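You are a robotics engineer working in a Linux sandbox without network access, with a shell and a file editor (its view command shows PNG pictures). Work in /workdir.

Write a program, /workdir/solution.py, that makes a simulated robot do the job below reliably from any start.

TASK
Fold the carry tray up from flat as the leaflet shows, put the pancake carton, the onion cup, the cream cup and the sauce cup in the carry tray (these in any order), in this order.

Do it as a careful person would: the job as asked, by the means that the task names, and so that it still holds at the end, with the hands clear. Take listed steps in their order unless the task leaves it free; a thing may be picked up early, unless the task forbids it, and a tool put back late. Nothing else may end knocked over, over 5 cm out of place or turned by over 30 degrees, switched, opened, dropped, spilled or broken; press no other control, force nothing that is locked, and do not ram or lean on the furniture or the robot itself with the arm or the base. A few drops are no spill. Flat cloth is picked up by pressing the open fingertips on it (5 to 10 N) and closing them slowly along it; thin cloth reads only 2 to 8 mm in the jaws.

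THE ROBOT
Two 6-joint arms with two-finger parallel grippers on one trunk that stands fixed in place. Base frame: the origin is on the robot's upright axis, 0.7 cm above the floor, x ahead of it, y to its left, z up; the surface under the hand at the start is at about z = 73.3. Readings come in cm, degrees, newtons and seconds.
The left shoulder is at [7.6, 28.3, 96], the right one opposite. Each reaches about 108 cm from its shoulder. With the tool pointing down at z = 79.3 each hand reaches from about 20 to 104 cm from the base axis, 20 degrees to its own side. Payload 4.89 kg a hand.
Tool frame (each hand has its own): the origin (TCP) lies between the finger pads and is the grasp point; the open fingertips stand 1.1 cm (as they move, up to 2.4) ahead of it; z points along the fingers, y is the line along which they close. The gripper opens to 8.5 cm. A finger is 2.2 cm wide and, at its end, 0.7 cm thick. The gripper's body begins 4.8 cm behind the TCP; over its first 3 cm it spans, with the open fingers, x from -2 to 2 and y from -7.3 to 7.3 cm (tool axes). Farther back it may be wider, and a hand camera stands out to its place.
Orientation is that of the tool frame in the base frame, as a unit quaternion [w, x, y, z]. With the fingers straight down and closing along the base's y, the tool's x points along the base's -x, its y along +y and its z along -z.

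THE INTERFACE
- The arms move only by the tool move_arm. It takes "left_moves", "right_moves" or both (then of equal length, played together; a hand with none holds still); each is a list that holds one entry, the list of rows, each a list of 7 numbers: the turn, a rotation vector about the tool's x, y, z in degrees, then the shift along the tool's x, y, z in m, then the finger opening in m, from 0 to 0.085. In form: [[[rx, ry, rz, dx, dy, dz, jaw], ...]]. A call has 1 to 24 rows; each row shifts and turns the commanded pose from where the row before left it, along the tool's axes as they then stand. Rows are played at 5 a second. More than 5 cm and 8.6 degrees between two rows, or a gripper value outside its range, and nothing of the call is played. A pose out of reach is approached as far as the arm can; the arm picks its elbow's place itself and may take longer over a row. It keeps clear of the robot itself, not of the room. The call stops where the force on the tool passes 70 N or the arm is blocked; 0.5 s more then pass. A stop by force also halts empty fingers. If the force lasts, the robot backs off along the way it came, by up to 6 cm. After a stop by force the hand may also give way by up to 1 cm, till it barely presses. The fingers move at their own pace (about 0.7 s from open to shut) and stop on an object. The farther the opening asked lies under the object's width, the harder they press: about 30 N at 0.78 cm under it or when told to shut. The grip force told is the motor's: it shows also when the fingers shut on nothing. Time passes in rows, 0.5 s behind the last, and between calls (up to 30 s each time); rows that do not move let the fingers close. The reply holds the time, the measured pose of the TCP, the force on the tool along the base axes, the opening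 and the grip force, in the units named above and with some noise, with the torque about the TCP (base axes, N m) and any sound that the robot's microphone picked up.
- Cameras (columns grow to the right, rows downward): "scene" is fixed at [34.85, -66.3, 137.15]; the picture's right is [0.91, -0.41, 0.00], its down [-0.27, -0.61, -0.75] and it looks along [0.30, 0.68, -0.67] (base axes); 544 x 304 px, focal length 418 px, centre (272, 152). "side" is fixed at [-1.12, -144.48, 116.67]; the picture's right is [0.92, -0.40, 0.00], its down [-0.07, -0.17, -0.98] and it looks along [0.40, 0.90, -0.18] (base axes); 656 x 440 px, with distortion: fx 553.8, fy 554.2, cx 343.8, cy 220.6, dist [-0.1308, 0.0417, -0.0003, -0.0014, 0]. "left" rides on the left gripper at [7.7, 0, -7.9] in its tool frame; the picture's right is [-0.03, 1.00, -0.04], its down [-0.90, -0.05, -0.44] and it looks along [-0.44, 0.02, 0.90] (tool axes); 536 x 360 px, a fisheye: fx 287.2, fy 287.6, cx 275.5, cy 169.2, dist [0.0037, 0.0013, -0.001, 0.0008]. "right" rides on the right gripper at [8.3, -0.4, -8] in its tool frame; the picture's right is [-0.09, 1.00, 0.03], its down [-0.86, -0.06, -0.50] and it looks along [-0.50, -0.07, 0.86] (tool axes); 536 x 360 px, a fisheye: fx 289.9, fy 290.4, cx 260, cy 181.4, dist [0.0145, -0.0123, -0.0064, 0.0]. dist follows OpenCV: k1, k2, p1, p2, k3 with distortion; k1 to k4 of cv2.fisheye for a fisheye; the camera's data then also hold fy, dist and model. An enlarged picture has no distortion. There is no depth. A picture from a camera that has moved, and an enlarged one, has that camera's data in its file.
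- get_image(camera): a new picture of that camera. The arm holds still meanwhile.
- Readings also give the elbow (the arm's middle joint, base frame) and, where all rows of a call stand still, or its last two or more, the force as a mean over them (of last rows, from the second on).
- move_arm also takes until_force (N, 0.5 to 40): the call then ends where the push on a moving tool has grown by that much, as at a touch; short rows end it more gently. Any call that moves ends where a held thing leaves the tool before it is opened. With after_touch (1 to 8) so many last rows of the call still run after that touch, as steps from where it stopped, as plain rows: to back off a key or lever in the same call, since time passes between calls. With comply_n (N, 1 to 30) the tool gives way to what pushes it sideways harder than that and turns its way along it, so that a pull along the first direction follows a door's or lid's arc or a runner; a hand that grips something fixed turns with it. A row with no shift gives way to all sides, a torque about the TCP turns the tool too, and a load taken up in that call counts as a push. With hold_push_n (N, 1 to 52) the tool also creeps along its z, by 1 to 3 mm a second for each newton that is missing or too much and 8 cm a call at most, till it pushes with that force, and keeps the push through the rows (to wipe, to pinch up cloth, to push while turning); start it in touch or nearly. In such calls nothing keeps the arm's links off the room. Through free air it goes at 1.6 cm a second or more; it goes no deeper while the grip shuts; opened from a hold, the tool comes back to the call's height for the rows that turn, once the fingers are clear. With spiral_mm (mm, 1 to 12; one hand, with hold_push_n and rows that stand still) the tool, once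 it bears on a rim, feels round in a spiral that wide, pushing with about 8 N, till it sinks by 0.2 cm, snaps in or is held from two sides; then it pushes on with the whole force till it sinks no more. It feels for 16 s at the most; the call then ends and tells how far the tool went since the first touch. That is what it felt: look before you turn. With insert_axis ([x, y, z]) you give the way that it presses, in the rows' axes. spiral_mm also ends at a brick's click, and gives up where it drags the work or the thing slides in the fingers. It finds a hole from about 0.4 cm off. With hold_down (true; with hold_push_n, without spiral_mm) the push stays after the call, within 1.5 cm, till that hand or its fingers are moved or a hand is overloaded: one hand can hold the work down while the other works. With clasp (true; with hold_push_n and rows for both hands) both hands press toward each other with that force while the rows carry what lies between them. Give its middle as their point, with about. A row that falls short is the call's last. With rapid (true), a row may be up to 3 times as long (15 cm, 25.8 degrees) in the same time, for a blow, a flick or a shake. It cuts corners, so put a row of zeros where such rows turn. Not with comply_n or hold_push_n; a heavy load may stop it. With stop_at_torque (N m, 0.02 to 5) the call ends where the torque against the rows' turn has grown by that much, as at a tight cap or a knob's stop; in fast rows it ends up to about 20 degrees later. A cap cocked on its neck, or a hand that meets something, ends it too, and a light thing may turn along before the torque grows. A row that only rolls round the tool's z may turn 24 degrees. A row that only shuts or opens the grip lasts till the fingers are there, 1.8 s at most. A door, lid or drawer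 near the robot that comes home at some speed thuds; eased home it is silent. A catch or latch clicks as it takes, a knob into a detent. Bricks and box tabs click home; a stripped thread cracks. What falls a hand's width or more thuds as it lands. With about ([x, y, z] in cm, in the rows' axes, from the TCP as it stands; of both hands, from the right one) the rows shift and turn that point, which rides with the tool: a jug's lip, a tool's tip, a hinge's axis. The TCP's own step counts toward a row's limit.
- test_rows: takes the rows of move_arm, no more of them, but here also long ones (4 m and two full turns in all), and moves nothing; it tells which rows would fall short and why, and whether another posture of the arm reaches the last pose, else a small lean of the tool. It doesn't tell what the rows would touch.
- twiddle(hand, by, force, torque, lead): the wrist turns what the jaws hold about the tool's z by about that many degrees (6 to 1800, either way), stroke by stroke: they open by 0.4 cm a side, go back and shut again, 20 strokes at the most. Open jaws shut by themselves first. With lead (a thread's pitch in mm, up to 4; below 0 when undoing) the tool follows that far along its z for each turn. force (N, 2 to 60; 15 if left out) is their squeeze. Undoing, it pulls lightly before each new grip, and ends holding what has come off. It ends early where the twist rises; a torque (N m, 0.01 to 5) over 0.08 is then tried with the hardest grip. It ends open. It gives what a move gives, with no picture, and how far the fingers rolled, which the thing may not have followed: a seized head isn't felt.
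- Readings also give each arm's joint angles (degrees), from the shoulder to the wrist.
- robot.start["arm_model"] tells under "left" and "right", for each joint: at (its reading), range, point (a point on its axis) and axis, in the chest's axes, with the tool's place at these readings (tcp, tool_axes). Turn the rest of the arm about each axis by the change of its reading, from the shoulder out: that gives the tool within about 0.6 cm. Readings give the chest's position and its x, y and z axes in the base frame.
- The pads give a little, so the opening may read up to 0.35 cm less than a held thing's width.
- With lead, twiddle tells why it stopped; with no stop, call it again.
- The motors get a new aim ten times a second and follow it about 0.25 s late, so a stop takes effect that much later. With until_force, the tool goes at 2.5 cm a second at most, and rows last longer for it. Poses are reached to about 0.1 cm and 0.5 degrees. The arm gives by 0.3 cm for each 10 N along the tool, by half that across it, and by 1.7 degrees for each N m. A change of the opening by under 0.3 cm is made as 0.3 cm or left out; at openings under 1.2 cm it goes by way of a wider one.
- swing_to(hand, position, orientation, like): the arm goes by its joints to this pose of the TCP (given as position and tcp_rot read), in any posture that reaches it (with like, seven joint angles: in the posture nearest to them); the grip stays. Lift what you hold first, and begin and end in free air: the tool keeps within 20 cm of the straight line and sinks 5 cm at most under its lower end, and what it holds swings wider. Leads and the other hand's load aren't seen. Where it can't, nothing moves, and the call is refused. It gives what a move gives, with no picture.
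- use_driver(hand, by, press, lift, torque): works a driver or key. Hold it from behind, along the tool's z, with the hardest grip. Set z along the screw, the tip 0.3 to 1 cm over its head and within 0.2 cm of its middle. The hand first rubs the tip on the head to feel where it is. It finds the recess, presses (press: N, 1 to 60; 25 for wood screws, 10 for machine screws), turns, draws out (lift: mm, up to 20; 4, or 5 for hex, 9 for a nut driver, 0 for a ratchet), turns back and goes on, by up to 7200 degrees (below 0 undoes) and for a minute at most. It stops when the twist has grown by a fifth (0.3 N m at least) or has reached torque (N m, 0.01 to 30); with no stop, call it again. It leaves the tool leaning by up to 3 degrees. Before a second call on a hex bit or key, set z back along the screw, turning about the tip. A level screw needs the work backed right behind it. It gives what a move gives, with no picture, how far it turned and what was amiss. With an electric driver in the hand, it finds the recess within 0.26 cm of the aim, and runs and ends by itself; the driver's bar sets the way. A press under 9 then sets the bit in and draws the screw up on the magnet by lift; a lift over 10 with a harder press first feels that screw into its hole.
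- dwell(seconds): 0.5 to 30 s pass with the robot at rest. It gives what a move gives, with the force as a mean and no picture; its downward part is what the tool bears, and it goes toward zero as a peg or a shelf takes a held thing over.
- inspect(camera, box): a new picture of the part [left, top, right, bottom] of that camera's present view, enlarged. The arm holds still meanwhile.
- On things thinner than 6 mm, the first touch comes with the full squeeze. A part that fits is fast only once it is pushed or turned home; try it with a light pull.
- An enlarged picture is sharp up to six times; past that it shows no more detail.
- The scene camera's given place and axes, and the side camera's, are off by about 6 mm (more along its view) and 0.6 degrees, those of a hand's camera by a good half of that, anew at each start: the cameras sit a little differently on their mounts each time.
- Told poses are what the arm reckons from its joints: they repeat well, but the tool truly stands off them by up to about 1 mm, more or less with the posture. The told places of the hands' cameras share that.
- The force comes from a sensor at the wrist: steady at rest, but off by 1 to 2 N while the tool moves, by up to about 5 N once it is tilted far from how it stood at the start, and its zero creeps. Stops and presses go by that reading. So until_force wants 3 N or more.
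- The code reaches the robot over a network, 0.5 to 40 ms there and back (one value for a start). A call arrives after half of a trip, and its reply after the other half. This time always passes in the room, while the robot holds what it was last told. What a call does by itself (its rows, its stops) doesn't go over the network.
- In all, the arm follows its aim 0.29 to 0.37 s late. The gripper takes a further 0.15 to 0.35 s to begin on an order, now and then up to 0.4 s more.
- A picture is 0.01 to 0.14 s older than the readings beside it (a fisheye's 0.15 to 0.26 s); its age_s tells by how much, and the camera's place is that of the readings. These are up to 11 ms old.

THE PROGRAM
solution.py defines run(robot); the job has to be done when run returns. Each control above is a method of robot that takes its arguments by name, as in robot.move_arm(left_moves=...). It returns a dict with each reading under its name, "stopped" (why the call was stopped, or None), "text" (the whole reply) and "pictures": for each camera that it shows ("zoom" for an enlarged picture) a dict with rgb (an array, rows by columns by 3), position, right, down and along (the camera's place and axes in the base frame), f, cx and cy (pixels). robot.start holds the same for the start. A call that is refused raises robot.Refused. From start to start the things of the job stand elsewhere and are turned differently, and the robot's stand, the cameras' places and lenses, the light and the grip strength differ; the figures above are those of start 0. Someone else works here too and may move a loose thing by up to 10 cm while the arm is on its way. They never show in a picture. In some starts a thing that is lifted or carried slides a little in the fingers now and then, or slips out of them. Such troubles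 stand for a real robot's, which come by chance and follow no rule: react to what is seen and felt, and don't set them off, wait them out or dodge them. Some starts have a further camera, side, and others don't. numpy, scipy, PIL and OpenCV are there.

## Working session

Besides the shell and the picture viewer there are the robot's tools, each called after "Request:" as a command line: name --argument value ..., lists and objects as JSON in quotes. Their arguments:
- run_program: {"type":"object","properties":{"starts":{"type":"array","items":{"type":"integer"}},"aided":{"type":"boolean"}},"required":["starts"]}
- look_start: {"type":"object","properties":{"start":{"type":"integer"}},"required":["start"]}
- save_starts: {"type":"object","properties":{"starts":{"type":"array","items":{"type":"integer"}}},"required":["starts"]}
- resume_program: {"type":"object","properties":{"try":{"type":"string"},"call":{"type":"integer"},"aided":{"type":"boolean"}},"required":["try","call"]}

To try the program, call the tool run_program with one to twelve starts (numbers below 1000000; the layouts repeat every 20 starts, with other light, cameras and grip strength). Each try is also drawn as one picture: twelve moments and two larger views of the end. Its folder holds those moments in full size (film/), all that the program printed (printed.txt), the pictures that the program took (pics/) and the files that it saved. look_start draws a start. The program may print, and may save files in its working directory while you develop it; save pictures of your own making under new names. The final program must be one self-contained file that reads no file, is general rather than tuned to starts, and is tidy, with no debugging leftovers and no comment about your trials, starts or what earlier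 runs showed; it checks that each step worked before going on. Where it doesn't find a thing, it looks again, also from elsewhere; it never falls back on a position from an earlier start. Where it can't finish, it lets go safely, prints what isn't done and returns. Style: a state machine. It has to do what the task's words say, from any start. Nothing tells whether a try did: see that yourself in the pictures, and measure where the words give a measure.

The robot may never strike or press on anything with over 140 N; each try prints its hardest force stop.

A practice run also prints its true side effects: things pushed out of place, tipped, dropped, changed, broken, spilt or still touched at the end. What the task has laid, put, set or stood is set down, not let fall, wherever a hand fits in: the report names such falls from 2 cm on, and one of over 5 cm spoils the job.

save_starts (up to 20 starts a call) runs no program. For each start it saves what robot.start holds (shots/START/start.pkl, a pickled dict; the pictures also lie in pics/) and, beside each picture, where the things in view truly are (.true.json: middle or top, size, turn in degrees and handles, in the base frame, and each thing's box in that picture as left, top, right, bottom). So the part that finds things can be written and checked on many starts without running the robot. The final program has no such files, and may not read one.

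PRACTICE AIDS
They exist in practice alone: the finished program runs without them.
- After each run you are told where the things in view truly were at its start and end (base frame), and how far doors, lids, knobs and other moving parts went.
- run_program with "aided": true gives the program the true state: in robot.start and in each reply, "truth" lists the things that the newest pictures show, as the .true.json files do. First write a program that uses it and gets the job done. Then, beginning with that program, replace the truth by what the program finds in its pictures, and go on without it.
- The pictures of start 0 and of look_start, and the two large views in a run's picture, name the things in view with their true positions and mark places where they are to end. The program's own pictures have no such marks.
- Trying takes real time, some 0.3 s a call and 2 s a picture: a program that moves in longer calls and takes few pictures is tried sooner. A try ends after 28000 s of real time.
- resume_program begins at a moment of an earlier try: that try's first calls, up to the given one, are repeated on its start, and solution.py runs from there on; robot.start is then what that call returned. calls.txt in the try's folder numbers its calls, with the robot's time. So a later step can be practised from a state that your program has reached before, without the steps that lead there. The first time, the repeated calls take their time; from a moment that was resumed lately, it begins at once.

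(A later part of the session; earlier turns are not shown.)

```bash
cd /workdir && wc -l dev/core.py dev/see.py dev/job.py && cat dev/job.py
```

```text
  173 dev/core.py
  322 dev/see.py
  702 dev/job.py
 1197 total


class Bench:
    """Moves the hands about the tray and keeps track of where things are."""

    def __init__(self, robot):
        self.arms = Arms(robot)
        self.mounts = {hand: np.zeros(6) for hand in SIDE}
        self.tray = Tray(WORKPLACE)
        self.unsure = []  # for each part that is being folded, the angles that it may have

    def tip(self, hand):
        p, R = self.arms.pose(hand)
        return self.tray.local(p + TIP * R[:, 2])

    def push(self, hand):
        return self.arms.force(hand) @ self.tray.axes

    def go_over(self, hand, pose, height=TRAVEL):
        """Up to the height, across, and down to the pose."""
        level = self.tray.centre[2] + height + TIP
        (p, R), (q, S, jaw) = self.arms.aim[hand], pose
        path = [self.arms.shifted(hand, UP * max(0, level - p[2]))]
        above = q + UP * max(0, level - q[2])
        if Rotation.from_matrix(R.T @ S).magnitude() > 2:
            path.append(((path[0][0] + above) / 2, self.tray.axes @ DOWN, jaw))
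        self.arms.travel(hand, path + [(above, S, jaw), pose])

    def park(self, hand):
        pose = self.tray.pose([-2, 30 * SIDE[hand], 24], DOWN, WIDE)
        if np.linalg.norm(self.arms.aim[hand][0] - pose[0]) > 2:
            self.go_over(hand, pose)

    def view(self, hand, pose=None):
        """A picture from this hand, taken at the pose if one is given."""
        if pose:
            self.go_over(hand, pose)
        picture = self.arms.robot.get_image(camera=hand)['pictures'][hand]
        return View(picture, self.mounts[hand], self.arms.blinds(hand))

    def find_blank(self):
        views = []
        for x, y in ((44, 22), (60, 32), (34, 32)):
            views += [self.view(hand, (np.array([x, e * y, WORKPLACE[2] + 34]), DOWN, WIDE)) for hand, e in SIDE.items()]
            tray = Tray(WORKPLACE)
            search(tray, views, range(-88, 90, 4), 40, 1.2)
            doubts = dict(x=2, y=2, z=1, yaw=5, a=0.5, b=0.7, h=0.2)
            if fit(tray, views, doubts, (2, 1, 0.6), list(self.mounts.values())) > 0.6:
                self.tray = tray
                return
        raise StepFailed('the flat tray is not in sight')

    def measure_blank(self):
        """Feels the blank's height, then fits its place and sizes and the cameras' mounts to several views."""
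        arms, tray, views = self.arms, self.tray, []
        self.park('right')
        self.go_over('left', tray.pose([0, 0, 2.5], DOWN))
        if not arms.feel('left', [tray.pose([0, 0, -2], DOWN)], 0.2):
            raise StepFailed('the blank was not felt')
        arms.move('left', [arms.shifted('left', -0.2 * UP)], rest=3)
        tray.centre[2] += self.tip('left')[2] - CARD
        for hand, e in SIDE.items():
            for p, R in (([0, 0, 14], rot('z', 40 * e) @ DOWN), ([-3, 0, 26], DOWN), ([0, e * 12, 19], crosswise(e))):
                views.append(self.view(hand, tray.pose(p, R, WIDE)))
            self.park(hand)
        doubts = dict(x=2, y=2, yaw=5, a=1, b=1, h=0.5)
        fit(tray, views, doubts, (1.5, 0.7, 0.3, 0.3), list(self.mounts.values()))
        if min(view.support(tray, 0.3) for view in views) < 15:
            raise StepFailed('the views of the blank do not agree')

    def track(self, view, loose):
        """Fits the tray and its folds to the view; a loose tray may have been moved far."""
        tray, known = self.tray, self.tray.values

        def doubts():
            return dict(x=0.5, y=0.5, yaw=2) | {key: 4 for key, angle in tray.folds.items() if abs(angle) > 5}

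        if loose:
            search(tray, [view], range(-30, 31, 3), 13, 0.6)
        fit(tray, [view], doubts(), (1.2, 0.5))
        for options in self.unsure:
            tray.update(max(options, key=lambda folds: view.support(tray.update(folds), 0.25) + 2 * (folds is options[0])))
        if fit(tray, [view], doubts(), (0.6, 0.3)) < 0.55:
            tray.update(known)
            raise StepFailed('the tray does not look as it should')

    def expect(self, *parts):
        """Takes each part's first set of angles as the likeliest until a look tells which it has."""
        self.unsure = parts
        for options in parts:
            self.tray.update(options[0])

    def look(self, hand, loose=False):
        """Looks at the tray from above this hand's end."""
        e = SIDE[hand]
        self.track(self.view(hand, self.tray.pose([0, e * (self.tray.b + 2), 19], crosswise(e), WIDE)), loose)

    def overview(self, hand):
        """Looks at the whole tray with no hand on it; returns the view."""
        self.park(OTHER[hand])
        for p in ([-1, 0, 22], [-7, 0, 30], [-3, 10 * SIDE[hand], 28]):
            view = self.view(hand, self.tray.pose(p, DOWN, WIDE))
            with suppress(StepFailed):
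                self.track(view, True)
                return view
        raise StepFailed('the tray is not in sight')

    def spot(self, name, view):
        """The named item as the view shows it, or None."""
        kind, ink = ITEMS[name]
        eye, axes = view.frame()
        ahead = eye + axes[:, 2] * (self.tray.centre[2] - eye[2]) / axes[2, 2]
        item = kind.spot(ink, view, ahead)
        return item if item and item.refine([view]) and view.takes_in(item) else None


class Folder:
    """Folds the card: one hand holds its floor down while the other works."""

    def __init__(self, bench):
        self.bench, self.arms, self.tray = bench, bench.arms, bench.tray
        self.holder = None
        self.swept = set()  # the ears that have been pushed all the way in

    def hold(self, hand, across=True):
        """Presses the floor down with this hand; after setting it on anew, looks with the other."""
        bench, tray, e = self.bench, self.tray, SIDE[hand]
        if self.holder == hand:
            self.brace()
            return
        if self.holder:
            self.let_go()
        if e * bench.tip(OTHER[hand])[1] > -tray.b:
            bench.look(OTHER[hand], loose=True)
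        if across:
            R, at, y = rot('x', -12 * e) @ crosswise(e), (HALF_FINGER, 0, TIP), e * (tray.b - 3.2)
        else:
            R, at, y = rot('x', -22 * e) @ DOWN, (0, 0.7 * e, TIP), e * 4.5
        bench.go_over(hand, tray.pose([0, y, tray.h + 1], R, 0, at))
        meant = bench.tip(hand) * [1, 1, 0] + 0.5 * UP
        if not self.arms.feel(hand, [tray.pose([0, y, -1], R, 0, at)]) or bench.tip(hand)[2] > 1.2:
            raise StepFailed('the floor of the tray was not felt')
        self.holder = hand
        self.brace()
        bench.look(OTHER[hand], loose=True)
        if np.linalg.norm(bench.tip(hand) - meant) > 1.2:
            raise StepFailed('the tray is not held where it should be')

    def brace(self, x=0, y=0, down=30):
        """Makes the holding hand push the tray with these forces, so that it does not skid under the other's work."""
        arms, hand = self.arms, self.holder
        for _ in range(2):
            missing = self.bench.push(hand) + [x, y, -down]
            level = abs(missing[2]) < 10
            shift = self.tray.axes @ (missing * [1, 1, 0] / 33)
            axis = [float(v) for v in -UP @ arms.aim[hand][1]]
            arms.move(hand, [arms.shifted(hand, level * shift)], 0.25, 6 if level else 10,
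                      hold_push_n=down, hold_down=True, insert_axis=axis)
            if level:
                return

    def let_go(self):
        arms, hand, self.holder = self.arms, self.holder, None
        arms.sync(hand)
        arms.move(hand, [arms.shifted(hand, 3.5 * UP)], 0.5, rest=1)
        arms.sync(hand)

    def pry(self, hand, at, edge, outward, force):
        """Presses a fingertip on a flat flap's cut edge and lifts it by friction; tells whether it rose.

        at(u, z) is the pose with the fingertip u beyond the hinge and z over the table.
        """
        arms, bench = self.arms, self.bench
        bench.go_over(hand, at(edge + 0.9, 0.6))
        radius, z = edge - 0.35, -0.15
        arms.move(hand, [at(edge + 0.9, z), at(radius, z)], 0.25, rest=3)
        while True:
            push = bench.push(hand)
            z += np.clip((push[2] - 4) / 25, -0.15, 0.1)
            if push @ outward > 6:
                break
            if radius < edge - 1:
                arms.move(hand, [at(edge + 0.9, 0.6)], 0.5)
                return False
            radius -= 0.2
            arms.move(hand, [at(radius, z)], 0.2, rest=3)
        # An arm that pulls toward the robot gives way more, and upward.
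        missing, pull = force - push @ outward, max(0, self.tray.axes[0] @ outward)
        load = [(radius - k * missing / (27 - 7 * pull), z - k * 0.01 * missing * pull) for k in (0.35, 0.7, 1, 1)]
        arc = [(load[-1][0] + np.interp(t, [24, 48], [0, 0.15 * (1 - pull)]), t)
               for t in (1, 4, 7, 11, *range(16, 57, 8))]
        arms.move(hand, [at(*each) for each in load] + [at(r * cs(t), r * sn(t)) for r, t in arc], rest=1)
        risen = np.linalg.norm(bench.push(hand)) > 2.2
        arms.move(hand, [at(edge + 0.8, 4)], 1)
        return risen

    def fold_over(self, hand, at, edge, under, top, seconds):
        """Comes in `under` cm below a risen flap's edge, folds it to the angle `top` and keeps it there to set."""
        if self.bench.tip(hand)[2] > 8:
            self.bench.go_over(hand, at(edge + 0.8, 4))
        path = [at(edge + 0.8, 0.6)] * 2
        path += [at(edge * cs(t) + 0.15, max(0.7, edge * sn(t) - np.interp(t, [30, 90], [under, 1.05])))
                 for t in range(30, 91, 10)]
        r = edge - 1.2
        path += [at(r * cs(t) + 0.15 * sn(t), 0.15 + r * sn(t) - 0.15 * cs(t)) for t in np.arange(top, 94, -7)[::-1]]
        self.arms.move(hand, path, 0.8, rest=3)
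        self.arms.dwell(seconds)

    def long_wall(self, hand, s):
        bench, tray, e = self.bench, self.tray, SIDE[hand]

        def at(u, z, y=-2 * e):
            return tray.pose([s * (tray.a + u), y, z], DOWN, 0, (s * HALF_FINGER, 0, TIP))

        top = 152 + 2 * s
        for force in (20, 22, 24, 22, 26):
            if tray.folds['wall', s] < 15:
                self.brace(x=11 * s, down=46)
                if not self.pry(hand, at, tray.h, [s, 0, 0], force):
                    bench.expect([wall_at(s, t) for t in (0, 25)])
                    bench.look(hand)
                    continue
            self.brace(x=5 * s, down=42)
            bench.expect([wall_at(s, t) for t in (87, 0, 25, *range(60, 105, 3))])
            self.fold_over(hand, partial(at, y=5.5 * e), tray.h, 1.9, top, 10)
            self.arms.move(hand, [at(2.5, 4, 5.5 * e)], 1, rest=2)
            bench.look(hand)
            if tray.folds['wall', s] > 80:
                return
            top += 3
        raise StepFailed('a long wall does not stand')

    def ears(self, hand):
        tray, e = self.tray, SIDE[hand]
        self.bench.expect(*[[{('ear', s, e): t} for t in (tray.folds['ear', s, e], 85, *range(-48, 30, 3))] for s in (1, -1)])
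        self.bench.look(hand)
        for _ in range(3):
            angles = {s: tray.folds['ear', s, e] for s in (1, -1)}
            angles = {s: angle for s, angle in angles.items() if angle < 55 or (s, e) not in self.swept}
            if not angles:
                return
            self.bench.expect(*[[{('ear', s, e): t} for t in (85, *range(-48, 30, 3))] for s in angles])
            for s, angle in angles.items():
                self.ear(hand, s, angle)
                self.swept.add((s, e))
            self.bench.look(hand)
        raise StepFailed('an ear does not stay in')

    def ear(self, hand, s, angle):
        arms, tray, e = self.arms, self.tray, SIDE[hand]
        hinge = np.array([s * (tray.a + 0.28), e * (tray.b - 0.35)])

        def at(t):
            along, normal = np.array([-s * sn(t), e * cs(t)]), np.array([s * cs(t), e * sn(t)])
            return tray.pose([*hinge + 4 * along + normal * (0.15 + np.abs(normal) @ [HALF_FINGER, 0.9]), 1.6], DOWN)

        self.bench.go_over(hand, at(min(angle, -10) - 15))
        arms.move(hand, [at(t) for t in np.linspace(-14, 145, 12)], rest=3)
        arms.dwell(6)
        arms.move(hand, [at(t) for t in np.linspace(130, 55, 6)], rest=1)

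    def room_for_crease(self, hand):
        """Points of the table that the finger sweeps beyond an end flap."""
        tray = self.tray
        return tray.world([(x, SIDE[hand] * (tray.b + 2 * tray.h + u), 0)
                           for x in np.linspace(-1.9, 1.9, 7) for u in np.linspace(0.4, 3.5, 6)])

    def crease(self, hand):
        """Bends an end flap's inner wall up, so that the jaws can take it."""
        bench, tray, e = self.bench, self.tray, SIDE[hand]
        edge = tray.h - 0.2

        def at(u, z):
            return tray.pose([0, e * (tray.b + tray.h + RIM + u), z], crosswise(e), 0, (-HALF_FINGER, 0, TIP))

        self.brace(y=6 * e, down=42)
        for force in (15, 17, 19, 21):
            if tray.folds['inner', e] < 12 and not self.pry(hand, at, edge, [0, e, 0], force):
                bench.expect([end_at(e, 0, 0, t) for t in (0, 22)])
            else:
                bench.expect([end_at(e, 0, 0, t) for t in (54, 0, *range(22, 90, 4))])
                self.fold_over(hand, at, edge, 0.8, 111, 3)
                self.arms.move(hand, [at(edge + 0.5, 3.5)], 1, rest=1)
            bench.look(hand)
            if tray.folds['inner', e] > 42:
                return
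        raise StepFailed('an end flap does not bend up')

    def lift_end(self, hand):
        """Takes the inner wall and pulls the outer wall off the table with it; tells whether its way was free."""
        arms, bench, tray, e = self.arms, self.bench, self.tray, SIDE[hand]

        def at(outer, inner, jaw):
            u = (tray.h + RIM) * cs(outer) + (tray.h - 2) * cs(outer + inner)
            z = (tray.h + RIM) * sn(outer) + (tray.h - 2) * sn(outer + inner) + CARD / 2
            return tray.pose([0, e * (tray.b + u), z], rot('x', e * (outer + inner - 90)) @ DOWN, jaw)

        bench.go_over(hand, at(0, 70, 5))
        arms.move(hand, [at(0, 70, 0)], rest=2)
        bench.expect([end_at(e, t, 0, 54) for t in (28, *range(0, 60, 4))])
        jammed = arms.feel(hand, [at(t, 68 - t * 0.27, 0) for t in range(10, 61, 10)], 0.5, force=12)
        arms.move(hand, [arms.shifted(hand, 0, WIDE)], rest=2)
        arms.travel(hand, [tray.pose([0, e * (tray.b + 7), 11.5], DOWN, WIDE)], 1)
        bench.look(hand)
        if jammed:
            self.swept -= {(1, e), (-1, e)}
        elif tray.folds['outer', e] < 17:
            raise StepFailed('an end wall does not rise')
        return not jammed

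    def roll_end(self, hand):
        """Stands an end wall up, rolls it over the ears and presses its tabs into the floor."""
        arms, bench, tray, e = self.arms, self.bench, self.tray, SIDE[hand]
        h, x, span = tray.h, np.copysign(4.3, e * tray.yaw), 4.3

        def at(v, z, jaw=0, tilt=0):
< truncated lines 322-365 >
...tray.pose(p, R) for p in ([0, -4 * e, 10], [x, e * (tray.b - 3), 9],
                                              [x, e * (tray.b - 0.6), tray.h + 1.4], [x, e * (tray.b - 0.6), tray.h])]

        def press(force):
            for _ in range(8):
                if bench.push(hand)[2] > force:
                    break
                arms.move(hand, [arms.shifted(hand, -0.35 * UP)], 0.2, rest=3)

        self.let_go()
        path = next((way(tilt) for tilt in (25, 30) if arms.reaches(hand, way(tilt))), way(36))
        arms.travel(hand, path[:3], 2)
        arms.move(hand, path[3:], 0.3, rest=2)
        press(30)
        arms.move(OTHER[hand], [arms.shifted(OTHER[hand], 0, 2.0)], rest=2)
        press(32)
        arms.dwell(2)
        seated = bench.push(hand)[2] > 25 and abs(bench.tip(hand)[2] - tray.h) < 0.25
        arms.move(hand, [arms.shifted(hand, 5 * UP)], 0.6)
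        arms.travel(hand, path[:1])
        return seated


def wall_at(s, angle):
    """The fold angles of a long wall, whose ears lag behind as it rises."""
    return {('wall', s): angle, ('ear', s, 1): -0.2 * angle, ('ear', s, -1): -0.2 * angle}


def end_at(e, outer, rim, inner):
    return {('outer', e): outer, ('rim', e): rim, ('inner', e): inner}


class Loader:
    """Finds the items, takes them gently and sets them down."""

    def __init__(self, bench):
        self.bench, self.arms, self.tray = bench, bench.arms, bench.tray
        self.items = {}  # where each item was last seen
        self.origin = None

    def note(self, view, names=ITEMS):
        """Looks for the named items in the view; returns the names of those found."""
        found = {name: item for name in names if (item := self.bench.spot(name, view))}
        self.items.update(found)
        return set(found)

    def survey(self, hand):
        self.bench.park(hand)
        return self.note(self.bench.view(hand))

    def hand_for(self, name):
        return 'left' if self.tray.local(self.items[name].centre)[1] > 0 else 'right'

    def in_tray(self, name):
        return np.all(np.abs(self.tray.local(self.items[name].centre)[:2]) < [self.tray.a - 1.5, self.tray.b - 2])

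    def seek(self, name):
        """Looks for the item from over where it was last seen, then from other places."""
        places = [(x, y) for x in (-6, -22, 8) for y in (30, -30)] + [(-4, 0), (-8, 45), (-8, -45)]
        if name in self.items:
            places.insert(0, self.tray.local(self.items.pop(name).centre)[:2] - [5, 0])
        for x, y in places:
            hand = 'left' if y > 0 else 'right'
            pose = self.tray.pose([x, y, 28], DOWN, WIDE)
            self.bench.park(OTHER[hand])
            if self.arms.reaches(hand, [pose]) and name in self.note(self.bench.view(hand, pose)):
                return
        raise StepFailed(f'the {name} is not in sight')

    def slot(self, name):
        """Where the item is to stand in the tray, and whether it is gripped across the tray."""
        tray, carton = self.tray, self.items['pancake carton']
        radius = max(item.b for item in self.items.values() if isinstance(item, Cup))
        spare = 2 * (tray.a - 0.15 - carton.b - radius)
        gap = np.clip((spare - 2.1) / 2, 0.4, 1.0)
        front = -tray.a + 0.15 + max(2.1, (spare - gap) / 2 + 0.4) + carton.b
        back = front + carton.b + gap + radius
        return {'onion cup': ([front, carton.a + 0.5, CARD], True), 'pancake carton': ([front, -radius - 0.5, CARD], True),
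                'cream cup': ([back, radius + 1.2, CARD], False), 'sauce cup': ([back, -radius - 1.2, CARD], False)}[name]

    def grip_turn(self, name, wanted):
        """The turn of the hand, near the one wanted, at which the fingers have room beside the item."""
        item = self.items[name]
        others = [self.tray] + [other for other in self.items.values() if other is not item]

        def merit(yaw):
            fingers = [(x, s * (item.b + y), 0) for x in (-1.1, 1.1) for y in (1, 2.6) for s in (1, -1)]
            room = min(other.clearance(item.centre + np.array(fingers) @ rot('z', yaw).T) for other in others)
            return min(room, 2) - abs(yaw - wanted) / 200

        if isinstance(item, Carton):
            return wanted + (item.yaw - wanted + 90) % 180 - 90
        return max(wanted + np.arange(-90, 91, 15), key=merit)

    def take(self, name):
        """Grips the item, just firmly enough; returns the hand."""
        arms, bench, hand = self.arms, self.bench, self.hand_for(name)
        wanted, views = self.tray.yaw / 2 - 30 * SIDE[hand], []
        for aside in (0, 0, 0, 3, -4, -2, 5, 0):
            item = self.items[name]
            item.yaw = self.grip_turn(name, wanted)
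            height = item.h + 1 if views else TRAVEL + 2
            bench.go_over(hand, item.pose([aside, 0, height], DOWN, WIDE), min(height, TRAVEL))
            view = bench.view(hand)
            in_place = self.note(view, [name]) and np.linalg.norm(self.items[name].centre - item.centre) < 0.7
            views = views + [view] if in_place else []
            if len(views) == 2:
                break
        item = self.items[name]
        if len(views) < 2 or not item.refine(views):
            raise StepFailed(f'the {name} is no longer where it was')
        item.yaw = self.grip_turn(name, wanted)
        width = 2 * item.b
        jaw, at = min(WIDE, width + 2), (0, 0, reach(width))
        arms.travel(hand, [item.pose([0, 0, item.h + 0.8], DOWN, jaw, at)])
        if arms.feel(hand, [item.pose([0, 0, GRIP], DOWN, jaw, at)], force=4):
            raise StepFailed(f'the fingers met something beside the {name}')
        self.origin = arms.aim[hand]
        for jaw in width + np.arange(0.62, -1, -0.31):
            arms.move(hand, [arms.shifted(hand, 0, jaw)], rest=2)
            if arms.squeeze(hand) > 5:
                arms.carrier = hand
                return hand
        raise StepFailed(f'the {name} is not between the fingers')

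    def lower(self, pose, depth):
        """Lowers what is carried till it touches, `depth` past the pose at most; returns its height over the pose."""
        arms, hand = self.arms, self.arms.carrier
        if arms.squeeze(hand) < 1.5:
            raise StepFailed('the load slipped from the fingers')
        for _ in range(3):
            arms.feel(hand, [(pose[0] - depth * UP, pose[1], arms.jaw[hand])], 0.3, force=3)
            height = arms.pose(hand)[0][2] - pose[0][2]
            if height < 0.4:
                break
        return height

    def release(self):
        arms, hand, self.arms.carrier = self.arms, self.arms.carrier, None
        arms.move(hand, [arms.shifted(hand, 0, arms.width(hand) + 0.9)], rest=2)
        arms.move(hand, [arms.shifted(hand, 6 * UP)], 0.7)

    def set_aside(self, shift=np.zeros(3), height=TRAVEL):
        """Sets what is carried on the table, this far from where it was taken."""
        hand, (p, R) = self.arms.carrier, self.origin
        self.bench.go_over(hand, (p + shift + 1.2 * UP, R, self.arms.jaw[hand]), height)
        self.lower((p + shift, R), 0.6)
        self.release()

    def clear(self, hand, room):
        """Moves any item a little aside that stands on the given points of the table."""
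        for _ in range(4):
            name = next((name for name in self.survey(hand) if self.items[name].clearance(room) < 0.4), None)
            if not name:
                return
            self.take(name)
            item = self.items[name]
            outline = item.solids()[0]
            others = [other for other in self.items.values() if other is not item]

            def merit(shift):
                gaps = [other.clearance(outline + shift) for other in others]
                gaps += [item.clearance(other.solids()[0] - shift) for other in others]
                return 3 * min(item.clearance(room - shift), 1.5) + min(gaps + [4]) - 0.1 * np.linalg.norm(shift)

            shifts = [self.tray.axes @ [far * cs(t), SIDE[hand] * far * sn(t), 0]
                      for far in (2, 3, 4, 5, 6) for t in range(0, 181, 15)]
            self.set_aside(max(shifts, key=merit), GRIP + 1)
        raise StepFailed('an item stays in the way of an end flap')

    def stow(self, name):
        """Carries the item over the wall and sets it down in its slot."""
        arms, bench, tray, hand = self.arms, self.bench, self.tray, self.arms.carrier
        slot, across = self.slot(name)

        def at(lift):
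            R = crosswise(SIDE[hand]) if across else DOWN
            return tray.pose(slot + (GRIP + lift) * UP, R, arms.jaw[hand], (0, 0, reach(arms.width(hand))))

        lift = tray.h + 1.5
        arms.move(hand, [arms.shifted(hand, 2 * UP)], 0.5)
        bench.go_over(hand, at(lift), GRIP + lift)
        known = tray.values
        bench.track(bench.view(hand), loose=False)
        moved = np.hypot(tray.values['x'] - known['x'], tray.values['y'] - known['y'])
        tray.update(known)
        if moved > 0.6:
            raise StepFailed('the tray has moved')
        if self.lower(at(0), 0.8) > 1.6:
            raise StepFailed(f'the {name} met something on its way into the tray')
        self.release()
        self.items[name].centre = tray.world([*slot[:2], 0])


class State(Enum):
    FIND_BLANK = auto()
    LONG_WALL = auto()
    EARS = auto()
    CREASE = auto()
    LIFT_END = auto()
    ROLL_END = auto()
    FETCH = auto()
    STOW = auto()
    CHECK = auto()
    DONE = auto()


class Job:
    """The state machine. Each state checks its own result and names the next; a failed one is tried again."""

    TRIES = 5

    def __init__(self, robot):
        self.bench = Bench(robot)
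        self.folder = self.loader = None
        self.walls, self.ear_ends, self.ends = [1, -1], list(SIDE), list(SIDE)
        self.waiting = list(ITEMS)

    def run(self):
        state, failures = State.FIND_BLANK, Counter()
        while state is not State.DONE:
            try:
                state = getattr(self, state.name.lower())()
                self.bench.expect()
            except (StepFailed, self.bench.arms.robot.Refused) as problem:
                print(f'{state.name}: {problem}')
                failures[state, self.undone()] += 1
                self.back_off()
                if failures[state, self.undone()] >= self.TRIES:
                    print('Not done:', self.undone())
                    break
                state = self.retry(state)
        for hand in SIDE:
            with suppress(StepFailed, self.bench.arms.robot.Refused):
                self.bench.park(hand)

    def retry(self, state):
        """The state from which a failed one is taken up again."""
        if state in (State.STOW, State.CHECK):
            return State.FETCH
        return State.EARS if state is State.LIFT_END and self.ear_ends else state

    def undone(self):
        steps = ['folding up the long walls'] * bool(self.walls) + [f'folding in the {end} ears' for end in self.ear_ends]
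        steps += [f'locking the {end} end wall' for end in self.ends]
        return ', '.join(steps + [f'putting the {name} in the tray' for name in self.waiting])

    def back_off(self):
        """Sets down what is carried, takes both hands off the work and looks how the tray stands."""
        arms, bench = self.bench.arms, self.bench
        calmly = suppress(StepFailed, arms.robot.Refused)
        if arms.carrier and arms.squeeze(arms.carrier) > 1.5:
            with calmly:
                self.loader.set_aside()
        arms.carrier, holder = None, self.folder and self.folder.holder
        for hand in sorted(SIDE, key=lambda each: each == holder):
            with calmly:
                if hand == holder:
                    self.folder.let_go()
                elif arms.width(hand) > 0.15:
                    arms.move(hand, [arms.shifted(hand, 0, arms.width(hand) + 1)], rest=2)
                arms.move(hand, [arms.shifted(hand, UP * max(0, TRAVEL - bench.tip(hand)[2]))], 1, rest=2)
                arms.sync(hand)
        if self.folder:
            with calmly:
                bench.overview(min(SIDE, key=lambda hand: SIDE[hand] * bench.tip(hand)[1]))

    def find_blank(self):
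        self.bench.find_blank()
        self.bench.measure_blank()
        self.folder, self.loader = Folder(self.bench), Loader(self.bench)
        # The hand nearest to the back wall begins; from there on the hands swap roles as seldom as they can.
        self.ends.sort(key=lambda hand: -SIDE[hand] * self.bench.tray.yaw)
        self.ear_ends = self.ends[::-1]
        return State.LONG_WALL

    def long_wall(self):
        hand = self.ends[self.walls[0] < 0]
        self.folder.hold(OTHER[hand], across=False)
        self.folder.long_wall(hand, self.walls[0])
        self.walls.pop(0)
        return State.LONG_WALL if self.walls else State.EARS

    def ears(self):
        self.folder.hold(OTHER[self.ear_ends[0]])
        self.folder.ears(self.ear_ends[0])
        self.ear_ends.pop(0)
        return State.EARS if self.ear_ends else State.CREASE

    def crease(self):
        hand = self.ends[0]
        room = self.folder.room_for_crease(hand)
        if any(self.loader.items[name].clearance(room) < 0.4 for name in self.loader.survey(hand)):
            if self.folder.holder:
                self.folder.let_go()
            self.loader.clear(hand, room)
        self.folder.hold(OTHER[hand])
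        self.folder.crease(hand)
        return State.LIFT_END

    def lift_end(self):
        hand = self.ends[0]
        self.folder.hold(OTHER[hand])
        if self.bench.tray.folds['outer', SIDE[hand]] >= 17 or self.folder.lift_end(hand):
            return State.ROLL_END
        self.ear_ends.append(hand)
        raise StepFailed('an ear is in the way of an end wall')

    def roll_end(self):
        self.folder.hold(OTHER[self.ends[0]])
        self.folder.roll_end(self.ends[0])
        self.ends.pop(0)
        return State.CREASE if self.ends else State.FETCH

    def fetch(self):
        loader, name = self.loader, self.waiting[0]
        for unseen in ITEMS.keys() - loader.items.keys() - {name}:
            if unseen not in loader.items:
                loader.seek(unseen)
        loader.seek(name)
        if loader.in_tray(name):
            return State.CHECK
        self.bench.park(OTHER[loader.hand_for(name)])
        loader.take(name)
        return State.STOW

    def stow(self):
        self.loader.stow(self.waiting[0])
        return State.CHECK

    def check(self):
        name = self.waiting[0]
        hand = min(SIDE, key=lambda each: SIDE[each] * self.bench.tip(each)[1])
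        if name not in self.loader.note(self.bench.overview(hand)):
            self.loader.seek(name)
        if not self.loader.in_tray(name):
            raise StepFailed(f'the {name} is not in the tray')
        self.waiting = [each for each in ITEMS if not self.loader.in_tray(each)]
        return State.FETCH if self.waiting else State.DONE


def run(robot):
    Job(robot).run()
```

```bash
cd /workdir && cat dev/core.py && cat build.py && cat sm.sh lg.sh
```

```text
"""Folds a carry tray up from its flat blank and loads it with a carton and three cups."""
import re
from collections import Counter
from contextlib import suppress
from enum import Enum, auto
from functools import partial
from itertools import product

import cv2
import numpy as np
from scipy import ndimage
from scipy.spatial.transform import Rotation

SIDE = {'left': 1, 'right': -1}
OTHER = {'left': 'right', 'right': 'left'}
DOWN = np.diag([-1.0, 1.0, -1.0])
UP = np.array([0.0, 0.0, 1.0])
WORKPLACE = np.array([60.0, 0.0, 74.0])  # middle of the hands' reach, at about table height
WIDE = 8.5            # widest opening of the jaws
TIP = 2.4             # shut fingertips ahead of the TCP
HALF_FINGER = 1.1     # half a finger's width
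CARD = 0.3            # thickness of the card
RIM = 0.62            # strip between an end's outer and inner wall
TRAVEL = 13.0         # fingertip height that clears every flap
GRIP = 1.5            # fingertip height over the foot of a thing that is carried


class StepFailed(Exception):
    """A step did not give the result that it should."""


def sn(deg):
    return np.sin(np.radians(deg))


def cs(deg):
    return np.cos(np.radians(deg))


def unit(v):
    return v / np.maximum(np.linalg.norm(v, axis=-1, keepdims=True), 1e-9)


def rot(axis, deg):
    c, s = cs(deg), sn(deg)
    return np.array({'x': [[1, 0, 0], [0, c, -s], [0, s, c]],
                     'y': [[c, 0, s], [0, 1, 0], [-s, 0, c]],
                     'z': [[c, -s, 0], [s, c, 0], [0, 0, 1]]}[axis])


def reach(opening):
    """How far the fingertips stand ahead of the TCP at this opening."""
    return np.sqrt(5.7 ** 2 - (opening / 2 - 0.55) ** 2) - 3.28


def crosswise(side):
    """Fingers down and closing along x, with the camera toward this side."""
    return rot('z', -90 * side) @ DOWN


class Arms:
    """Plays paths of absolute poses (position, rotation, opening) as rows of move_arm."""

    def __init__(self, robot):
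        self.robot = robot
        self.reply = robot.start
        self.aim = {hand: self.pose(hand) for hand in SIDE}
        self.jaw = {hand: float(np.clip(self.width(hand), 0, WIDE)) for hand in SIDE}
        self.clicks = 0
        self.carrier = None

    def pose(self, hand):
        w, x, y, z = self.reply[hand + '_tcp_rot']
        return np.array(self.reply[hand + '_position'], float), Rotation.from_quat([x, y, z, w]).as_matrix()

    def force(self, hand):
        return np.array(self.reply.get(hand + '_mean force', self.reply[hand + '_contact_force']), float)

    def width(self, hand):
        return self.reply[hand + '_gripper_width']

    def squeeze(self, hand):
        return self.reply[hand + '_grip_force']

    def sync(self, hand):
        self.aim[hand] = self.pose(hand)

    def shifted(self, hand, by, jaw=None):
        p, R = self.aim[hand]
        return p + by, R, self.jaw[hand] if jaw is None else jaw

    def dwell(self, seconds):
        self._take(self.robot.dwell(seconds=seconds))

    def move(self, hand, path, step=3.0, rest=0, **options):
        """Follows the path in rows of `step` cm, then stands still for `rest` rows."""
        stopped = self._play(hand, path, step, rest, options)
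        if stopped:
            raise StepFailed(stopped)

    def feel(self, hand, path, step=0.35, force=5):
        """Follows the path up to the first touch; tells whether there was one."""
        stopped = self._play(hand, path, step, 0, dict(until_force=force))
        if stopped and 'changed by' not in stopped:
            raise StepFailed(stopped)
        return bool(stopped)

    def travel(self, hand, path, step=3.5):
        """Follows a path through free air and makes sure that its end is reached."""
        for _ in range(3):
            self.move(hand, path, step, rest=2)
            (p, R), (q, S) = self.aim[hand], self.pose(hand)
            turn = Rotation.from_matrix(R.T @ S).as_rotvec()
            if np.linalg.norm(q - p) < 0.3 and np.linalg.norm(turn) < 0.025:
                self.aim[hand] = p + 0.3 * (q - p), R @ Rotation.from_rotvec(0.3 * turn).as_matrix()
                return
            self.sync(hand)
            path = path[-1:]
        raise StepFailed(f'the {hand} hand does not reach its place')

    def reaches(self, hand, path):
        rows, _ = self._rows(hand, path, np.inf, np.inf)
        return 'fall short' not in self.robot.test_rows(**{hand + '_moves': [rows]})['text']

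    def blinds(self, camera):
        """Boxes round the parts of the grippers that may stand in this hand camera's view."""
        corners = []
        for hand in SIDE:
            (p, R), half, boxes = self.pose(hand), self.width(hand) / 2, []
            for s in (1, -1):
                boxes.append(((-1.4, 1.4), (s * (half - 0.3), s * (half + 2)), (-3, reach(2 * half) + 0.3)))
                boxes.append(((-2.2, 2.2), (s * max(half - 1.5, 0), s * (half + 3.5)), (-6, -2.2)))
            if hand != camera:
                boxes += [((-5, 5), (-7, 7), (-14, -4.5)), ((0, 11), (-3, 3), (-12, -6))]
            if hand == self.carrier:
                boxes.append(((-4.7, 4.7), (-half, half), (-0.7, 3.5)))
            corners += [p + np.array(list(product(*box))) @ R.T for box in boxes]
        return corners

    def _take(self, reply):
        self.reply = reply
        self.clicks += sum(line.count('click') for line in reply['text'].splitlines() if line.startswith('heard'))

    def _play(self, hand, path, step, rest, options):
        path = list(path) + list(path[-1:]) * rest
        while path:
            rows, poses = self._rows(hand, path, step)
            count = min(24, len(rows) - rest - 1) if len(rows) > 24 else len(rows)
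            self._take(self.robot.move_arm(**{hand + '_moves': [rows[:count]]}, **options))
            self.aim[hand], self.jaw[hand] = poses[count - 1][:2], poses[count - 1][2]
            stopped = self.reply['stopped']
            if stopped:
                self.aim = {each: self.pose(each) for each in SIDE}
                row = re.search(r'row (\d+).*left the tool', stopped)
                if self.carrier or not row:
                    return stopped
                # Card that yields in the jaws reads like a lost load: go on from that row.
                count = max(0, int(row.group(1)) - 1)
            path = poses[count:]
        return None

    def _rows(self, hand, path, step, twist=8):
        rows, poses = [], []
        p, R = self.aim[hand]
        for q, S, jaw in path:
            turn = Rotation.from_matrix(R.T @ S).as_rotvec(degrees=True)
            count = max(1, int(np.ceil(max(np.linalg.norm(q - p) / step, np.linalg.norm(turn) / twist) - 1e-6)))
            shift, each = (q - p) / count, Rotation.from_rotvec(turn / count, degrees=True).as_matrix()
            for _ in range(count):
                rows.append([float(v) for v in (*turn / count, *R.T @ shift / 100, np.clip(jaw / 100, 0, 0.085))])
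                p, R = p + shift, R @ each
                poses.append((p, R, jaw))
        return rows, poses
"""build.py final | dev [run call] [+extra.py]"""
import sys, pickle
args = [a for a in sys.argv[1:] if not a.startswith('+')]; extra = [a[1:] for a in sys.argv[1:] if a.startswith('+')]
rd = lambda n: open(f'/workdir/dev/{n}.py').read()
s = rd('core') + rd('see') + rd('job')
if args[0] == 'final':
    s = ''.join(l for l in s.splitlines(True) if not l.rstrip().endswith('#DEV'))
else:
    res = ''
    if len(args) > 1:
        f = open(f'/workdir/runs/{args[1]}/snaps.pkl', 'rb')
        while True:
            S = pickle.load(f)
            if S['n'] == int(args[2]): res = pickle.dumps(S).hex(); print(S['state']); break
    s += rd('dbg') + f'RESUME = {res!r}\n' + rd('hooks') + ''.join(open(e).read() for e in extra)
compile(s, 'solution.py', 'exec'); open('/workdir/solution.py', 'w').write(s); print(len(s.splitlines()), 'lines')
#!/bin/bash
# one-screen summary of runs
for d in "$@"; do echo "-- $d $(grep -c ' pry ' $d/log.txt) pry; minq $(grep -o 'SEE.* q[0-9.]*' $d/log.txt | grep -o 'q[0-9.]*$' | sort | head -n 1); grips $(grep -E ' (stow|set_aside>go_over) \[' $d/log.txt | grep -o ' w [0-9.]* [0-9.]*' | cut -d' ' -f4 | tr '\n' ' ') $(grep END $d/log.txt)"; grep -E "FAILED|thud" $d/log.txt | cut -c1-170; grep -E "Error|Not done" $d/printed.txt; done
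#!/bin/bash
d=${1:-$(ls -d /workdir/runs/* | tail -1)}; echo $d
cat $d/log.txt | sed -E 's/ (L[OTI]|R[OTI]|[lr][fb]e|F|B)=-?0\b//g; s/ [lr][fb]e=-1[0-9]//g; s/\[ +/[/g; s/  +/ /g'
tail -n 8 $d/printed.txt
```

```bash
cd /workdir && sed -n 315,372p dev/job.py
```

```text
        def at(v, z, jaw=0, tilt=0):
            """The inner finger's pad v within the outer wall's hinge."""
            return tray.pose([x, e * (tray.b - v), z], rot('x', -e * tilt) @ DOWN, jaw, (0, -e * jaw / 2, reach(jaw)))

        def behind(v, z, jaw, tilt):
            """The same for the outer finger, which trails low enough to keep the outer wall from springing back."""
            return at(v + jaw * cs(tilt), z + jaw * sn(tilt), jaw, tilt)

        def arc(t):
            v = 0.11 + 3.6 * sn(t) - 0.15 * cs(t) - np.interp(t, [70, 100], [0.8, 0])
            return v, h + 0.79 + 3.6 * cs(t) + 0.15 * sn(t)

        curled = tray.folds['rim', e] + tray.folds['inner', e] > 80
        bench.go_over(hand, behind(-h - 1.8, 1.3, WIDE, 35) if curled else at(-h - 3.5, 1.2, tilt=20))
        bench.expect([end_at(e, 90, 92, 88)]
                     + [end_at(e, t, *bend) for t in range(14, 80, 5) for bend in ((0, 54), (10, 88), (45, 88))])
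        if curled:
            arms.move(hand, [behind(-h - 0.5, 1.3, WIDE, 35), behind(-3, h - 2, WIDE, 45), behind(-0.3, h - 1.2, WIDE, 45)],
                      0.6, rest=10)
            arms.move(hand, [behind(-0.3, h - 1.2, jaw, 45) for jaw in np.linspace(8.1, span, 10)], rest=3)
        else:
            arms.move(hand, [at(-h - 1, 1.4, tilt=20), at(-3.8, h - 2, tilt=10), at(-1.8, h - 1.4)], 0.6, rest=2)
            arms.move(hand, [at(-1.9, h - 1.4, jaw) for jaw in np.linspace(1.2, span, 9)], rest=15)
            over = [(-1.6, h, 10), (-0.8, h + 1.2, 25), (*arc(55), 30), (*arc(70), 30), (3.2, h + 1.3, 30)]
            arms.move(hand, [at(v, z, span, tilt) for v, z, tilt in over], 0.6, rest=2)
        arms.move(hand, [at(*arc(t), span, 0.6 * (140 - t)) for t in range(90, 141, 10)], 0.5, rest=2)
        clicks, (v, z) = arms.clicks, arc(140)
        arms.move(hand, [at(v, z, jaw) for jaw in np.linspace(span, v + 0.4, 5)[1:]], rest=3)
        for jaw, z in ((2.2, 1.7), (1.5, 1.3), (0.9, 1.2)):
            arms.move(hand, [at(jaw - 0.12, z, jaw)], 0.3, rest=6)
        if arms.squeeze(hand) < 3 or arms.width(hand) > 1.8:
            raise StepFailed('an end wall is not between the fingers')
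        seated = self.press_tabs(OTHER[hand], -x)
        arms.move(hand, [arms.shifted(hand, 7 * UP)], 0.8)
        bench.overview(hand)
        if tray.folds['outer', e] < 82 or not (seated or arms.clicks >= clicks + 2):
            raise StepFailed('the tabs of an end wall are not in')

    def press_tabs(self, hand, x):
        """Presses on the end wall that the other hand pinches; tells whether it sank to its seat."""
        arms, bench, tray, e = self.arms, self.bench, self.tray, -SIDE[hand]

        def way(tilt):
            R = rot('x', tilt * e) @ crosswise(-e)
            return [tray.pose(p, R) for p in ([0, -4 * e, 10], [x, e * (tray.b - 3), 9],
                                              [x, e * (tray.b - 0.6), tray.h + 1.4], [x, e * (tray.b - 0.6), tray.h])]

        def press(force):
            for _ in range(8):
                if bench.push(hand)[2] > force:
                    break
                arms.move(hand, [arms.shifted(hand, -0.35 * UP)], 0.2, rest=3)

        self.let_go()
        path = next((way(tilt) for tilt in (25, 30) if arms.reaches(hand, way(tilt))), way(36))
        arms.travel(hand, path[:3], 2)
        arms.move(hand, path[3:], 0.3, rest=2)
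```

```bash
cd /workdir && ls runs | tail -n 15 && ./lg.sh runs/040_start28 | grep -n -E "==|FAILED" | head -n 40
```

```text
037_start35
038_start35
039_start35
040_start21
040_start23
040_start25
040_start26
040_start28
040_start30
040_start31
040_start32
040_start34
040_start36
040_start38
040_start39
2:== STATE find_blank call 0
7:== STATE long_wall call 22
23:== STATE long_wall call 41
41:== STATE ears call 63
52:== STATE ears call 77
67:== STATE crease call 98
74:!! FAILED crease stopped in row 7 (right hand): the force on the tool passed its limit at 98 N (the readings are from after the stop); the commanded pose is now the measured one
79:== STATE crease call 111
89:!! FAILED crease stopped in row 10 (right hand): the force on the tool passed its limit at 70 N (the readings are from after the stop); the commanded pose is now the measured one
94:== STATE crease call 128
104:!! FAILED crease stopped in row 8 (right hand): the force on the tool passed its limit at 95 N (the readings are from after the stop); the commanded pose is now the measured one
109:== STATE crease call 145
126:== STATE lift_end call 164
134:== STATE roll_end call 173
157:== STATE crease call 199
174:== STATE lift_end call 218
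182:== STATE roll_end call 227
205:== STATE fetch call 253
216:== STATE stow call 266
223:== STATE check call 272
227:== STATE fetch call 274
237:== STATE stow call 287
244:== STATE check call 293
248:== STATE fetch call 295
261:== STATE stow call 313
269:== STATE check call 320
274:== STATE fetch call 322
284:== STATE stow call 335
291:== STATE check call 341
```

```bash
cd /workdir && ./lg.sh runs/040_start28 | sed -n 67,126p | cut -c1-260
```

```text
== STATE crease call 98
 ITEM v19 survey cream q0.83 [18.63 -35.29] err [0.22 -0.21] dw 0.07 dh -0.20 tilt 0
 ITEM v19 survey sauce q0.96 [27.17 -29.06] err [0.33 -0.15] dw 0.09 dh -0.21 tilt 0
297 l #101 hold>brace [0.07 6.03 0.48] F [-1.3 0.3 30.2] 
300 l #102 crease>brace [0.07 6.03 0.47] F [-4.3 -0.7 41.3] 
302 l #103 crease>brace [0.07 6.03 0.47] F [-1.9 4.5 41.2] 
308 r #105 pry [-0.03 -22.84 0.07] F [-0.7 -1.4 2.6] stopped in row 7 (right hand): the force on the tool passed its limit 
!! FAILED crease stopped in row 7 (right hand): the force on the tool passed its limit at 98 N (the readings are from after the stop); the commanded pose is now the measured one
312 r #106 back_off [-0.06 -22.88 12.92] F [0.2 -0.2 -0.4] 
314 l #107 let_go [0.09 5.99 3.88] F [-0.7 -0.5 -0.1] 
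317 l #108 back_off [0.08 6.03 13.01] F [-0.6 -0.1 0. ] 
 SEE v20 back_off>overview q0.98 err [0.09 0. -0.06] 0.1 F=83/84
== STATE crease call 111
 ITEM v21 survey cream q0.92 [18.56 -35.33] err [0.17 -0.22] dw -0.02 dh -0.20 tilt 0
 ITEM v21 survey sauce q1.00 [27.08 -29.08] err [0.27 -0.15] dw 0.08 dh -0.20 tilt 0
334 l #114 hold [0.01 5.9 0.54] F [-0.3 -0.2 1.2] stopped in row 19 (left hand): the force on the tool changed by as muc
337 l #115 hold>brace [0.01 5.88 0.49] F [-7.9 -1.5 26.7] 
339 l #116 hold>brace [0.01 5.87 0.49] F [-4. -2.5 29.2] 
 SEE v22 hold>look q1.00 err [0.1 -0.05 -0.06] 0.1 
346 l #119 crease>brace [0. 5.94 0.48] F [-7. -3. 40.8] 
348 l #120 crease>brace [0.01 5.93 0.47] F [-2.2 4.6 42.1] 
354 r #122 pry [0.1 -22.32 0.06] F [1. -0.5 0.7] T=(49.5, -3.3, -120.0) stopped in row 10 (right hand): the force on the tool passed its limit
!! FAILED crease stopped in row 10 (right hand): the force on the tool passed its limit at 70 N (the readings are from after the stop); the commanded pose is now the measured one
357 r #123 back_off [-0.02 -22.27 13.03] F [0.3 -0.1 -0.2] 
360 l #124 let_go [0.13 5.92 3.91] F [-0.2 -0.4 0.1] 
363 l #125 back_off [0.03 5.92 12.99] F [-0.4 -0.4 0.3] 
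 SEE v23 back_off>overview q0.99 err [0.06 -0.05 -0.06] 0.0 
== STATE crease call 128
 ITEM v24 survey cream q0.88 [18.55 -35.28] err [0.19 -0.2 ] dw 0.01 dh -0.20 tilt 0
 ITEM v24 survey sauce q1.00 [27.07 -29.03] err [0.29 -0.14] dw 0.07 dh -0.21 tilt 0
380 l #131 hold [0.03 5.95 0.56] F [-0.2 -0.5 1.7] stopped in row 19 (left hand): the force on the tool changed by as muc
382 l #132 hold>brace [0.01 5.96 0.48] F [-7.8 -1.7 26.8] 
384 l #133 hold>brace [0.01 5.96 0.48] F [-4. -0.6 29.9] 
 SEE v25 hold>look q1.00 err [0.04 -0.09 -0.06] 0.1 
392 l #136 crease>brace [0.05 6. 0.47] F [-7.1 -0.4 41.2] T=(49.5, -3.4, -120.0) 
394 l #137 crease>brace [0.03 6. 0.47] F [0.3 1.2 41.2] 
399 r #139 pry [-0.05 -22.92 0.07] F [0.8 0.1 0. ] T=(49.5, -3.3, -120.0) stopped in row 8 (right hand): the force on the tool passed its limit 
!! FAILED crease stopped in row 8 (right hand): the force on the tool passed its limit at 95 N (the readings are from after the stop); the commanded pose is now the measured one
402 r #140 back_off [0.02 -22.93 12.95] F [0.2 -0.1 -0.1] T=(49.5, -3.4, -120.0) 
405 l #141 let_go [0.1 6.01 3.92] F [-0.4 -0.2 0.2] 
408 l #142 back_off [0.11 6. 13.07] F [-0.6 -0. 0.1] 
 SEE v26 back_off>overview q0.98 err [0.05 0.07 -0.06] -0.0 
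== STATE crease call 145
 ITEM v27 survey cream q0.79 [18.55 -35.29] err [0.17 -0.2 ] dw 0.02 dh -0.20 tilt 0
 ITEM v27 survey sauce q1.00 [27.07 -29.03] err [0.28 -0.15] dw 0.08 dh -0.20 tilt 0
425 l #148 hold [0.03 6.04 0.56] F [-0.5 -0.4 1.9] stopped in row 19 (left hand): the force on the tool changed by as muc
428 l #149 hold>brace [0.03 6.04 0.48] F [-7.9 -1.4 26.8] 
430 l #150 hold>brace [0.04 6.05 0.48] F [-3.9 0.3 29.3] 
 SEE v28 hold>look q1.00 err [0.04 0.01 -0.06] -0.0 
437 l #153 crease>brace [0.05 6.1 0.47] F [-7. -0.1 40.9] 
439 l #154 crease>brace [0.06 6.1 0.47] F [-1.8 4.4 41.4] 
445 r #156 pry [-0.08 -22.34 0.05] F [0.7 -10.3 7.9] 
449 r #157 pry [-0.1 -20.25 4.17] F [-0.5 -11.6 10.3] RT=10 RI=45 
450 r #158 pry [-0.08 -23.19 4.03] F [0.4 0. -0.7] RT=1 RI=19 
456 r #159 fold_over [-0.07 -16.62 4.05] F [0.9 -4.1 1.3] RO=8 RT=13 RI=82 
457 r #160 fold_over [-0.07 -16.18 3.92] F [1.3 -4.2 0.8] RI=92 
460 r #161 fold_over [-0.07 -16.18 3.91] F [1.3 -4. 0.7] 
463 r #162 crease [-0.08 -22.94 3.55] F [0.3 -0.1 -0.2] RO=1 RT=2 RI=51 
 SEE v29 crease>look q1.00 err [0.05 -0.05 -0.06] -0.1 RI=56/51
== STATE lift_end call 164
```

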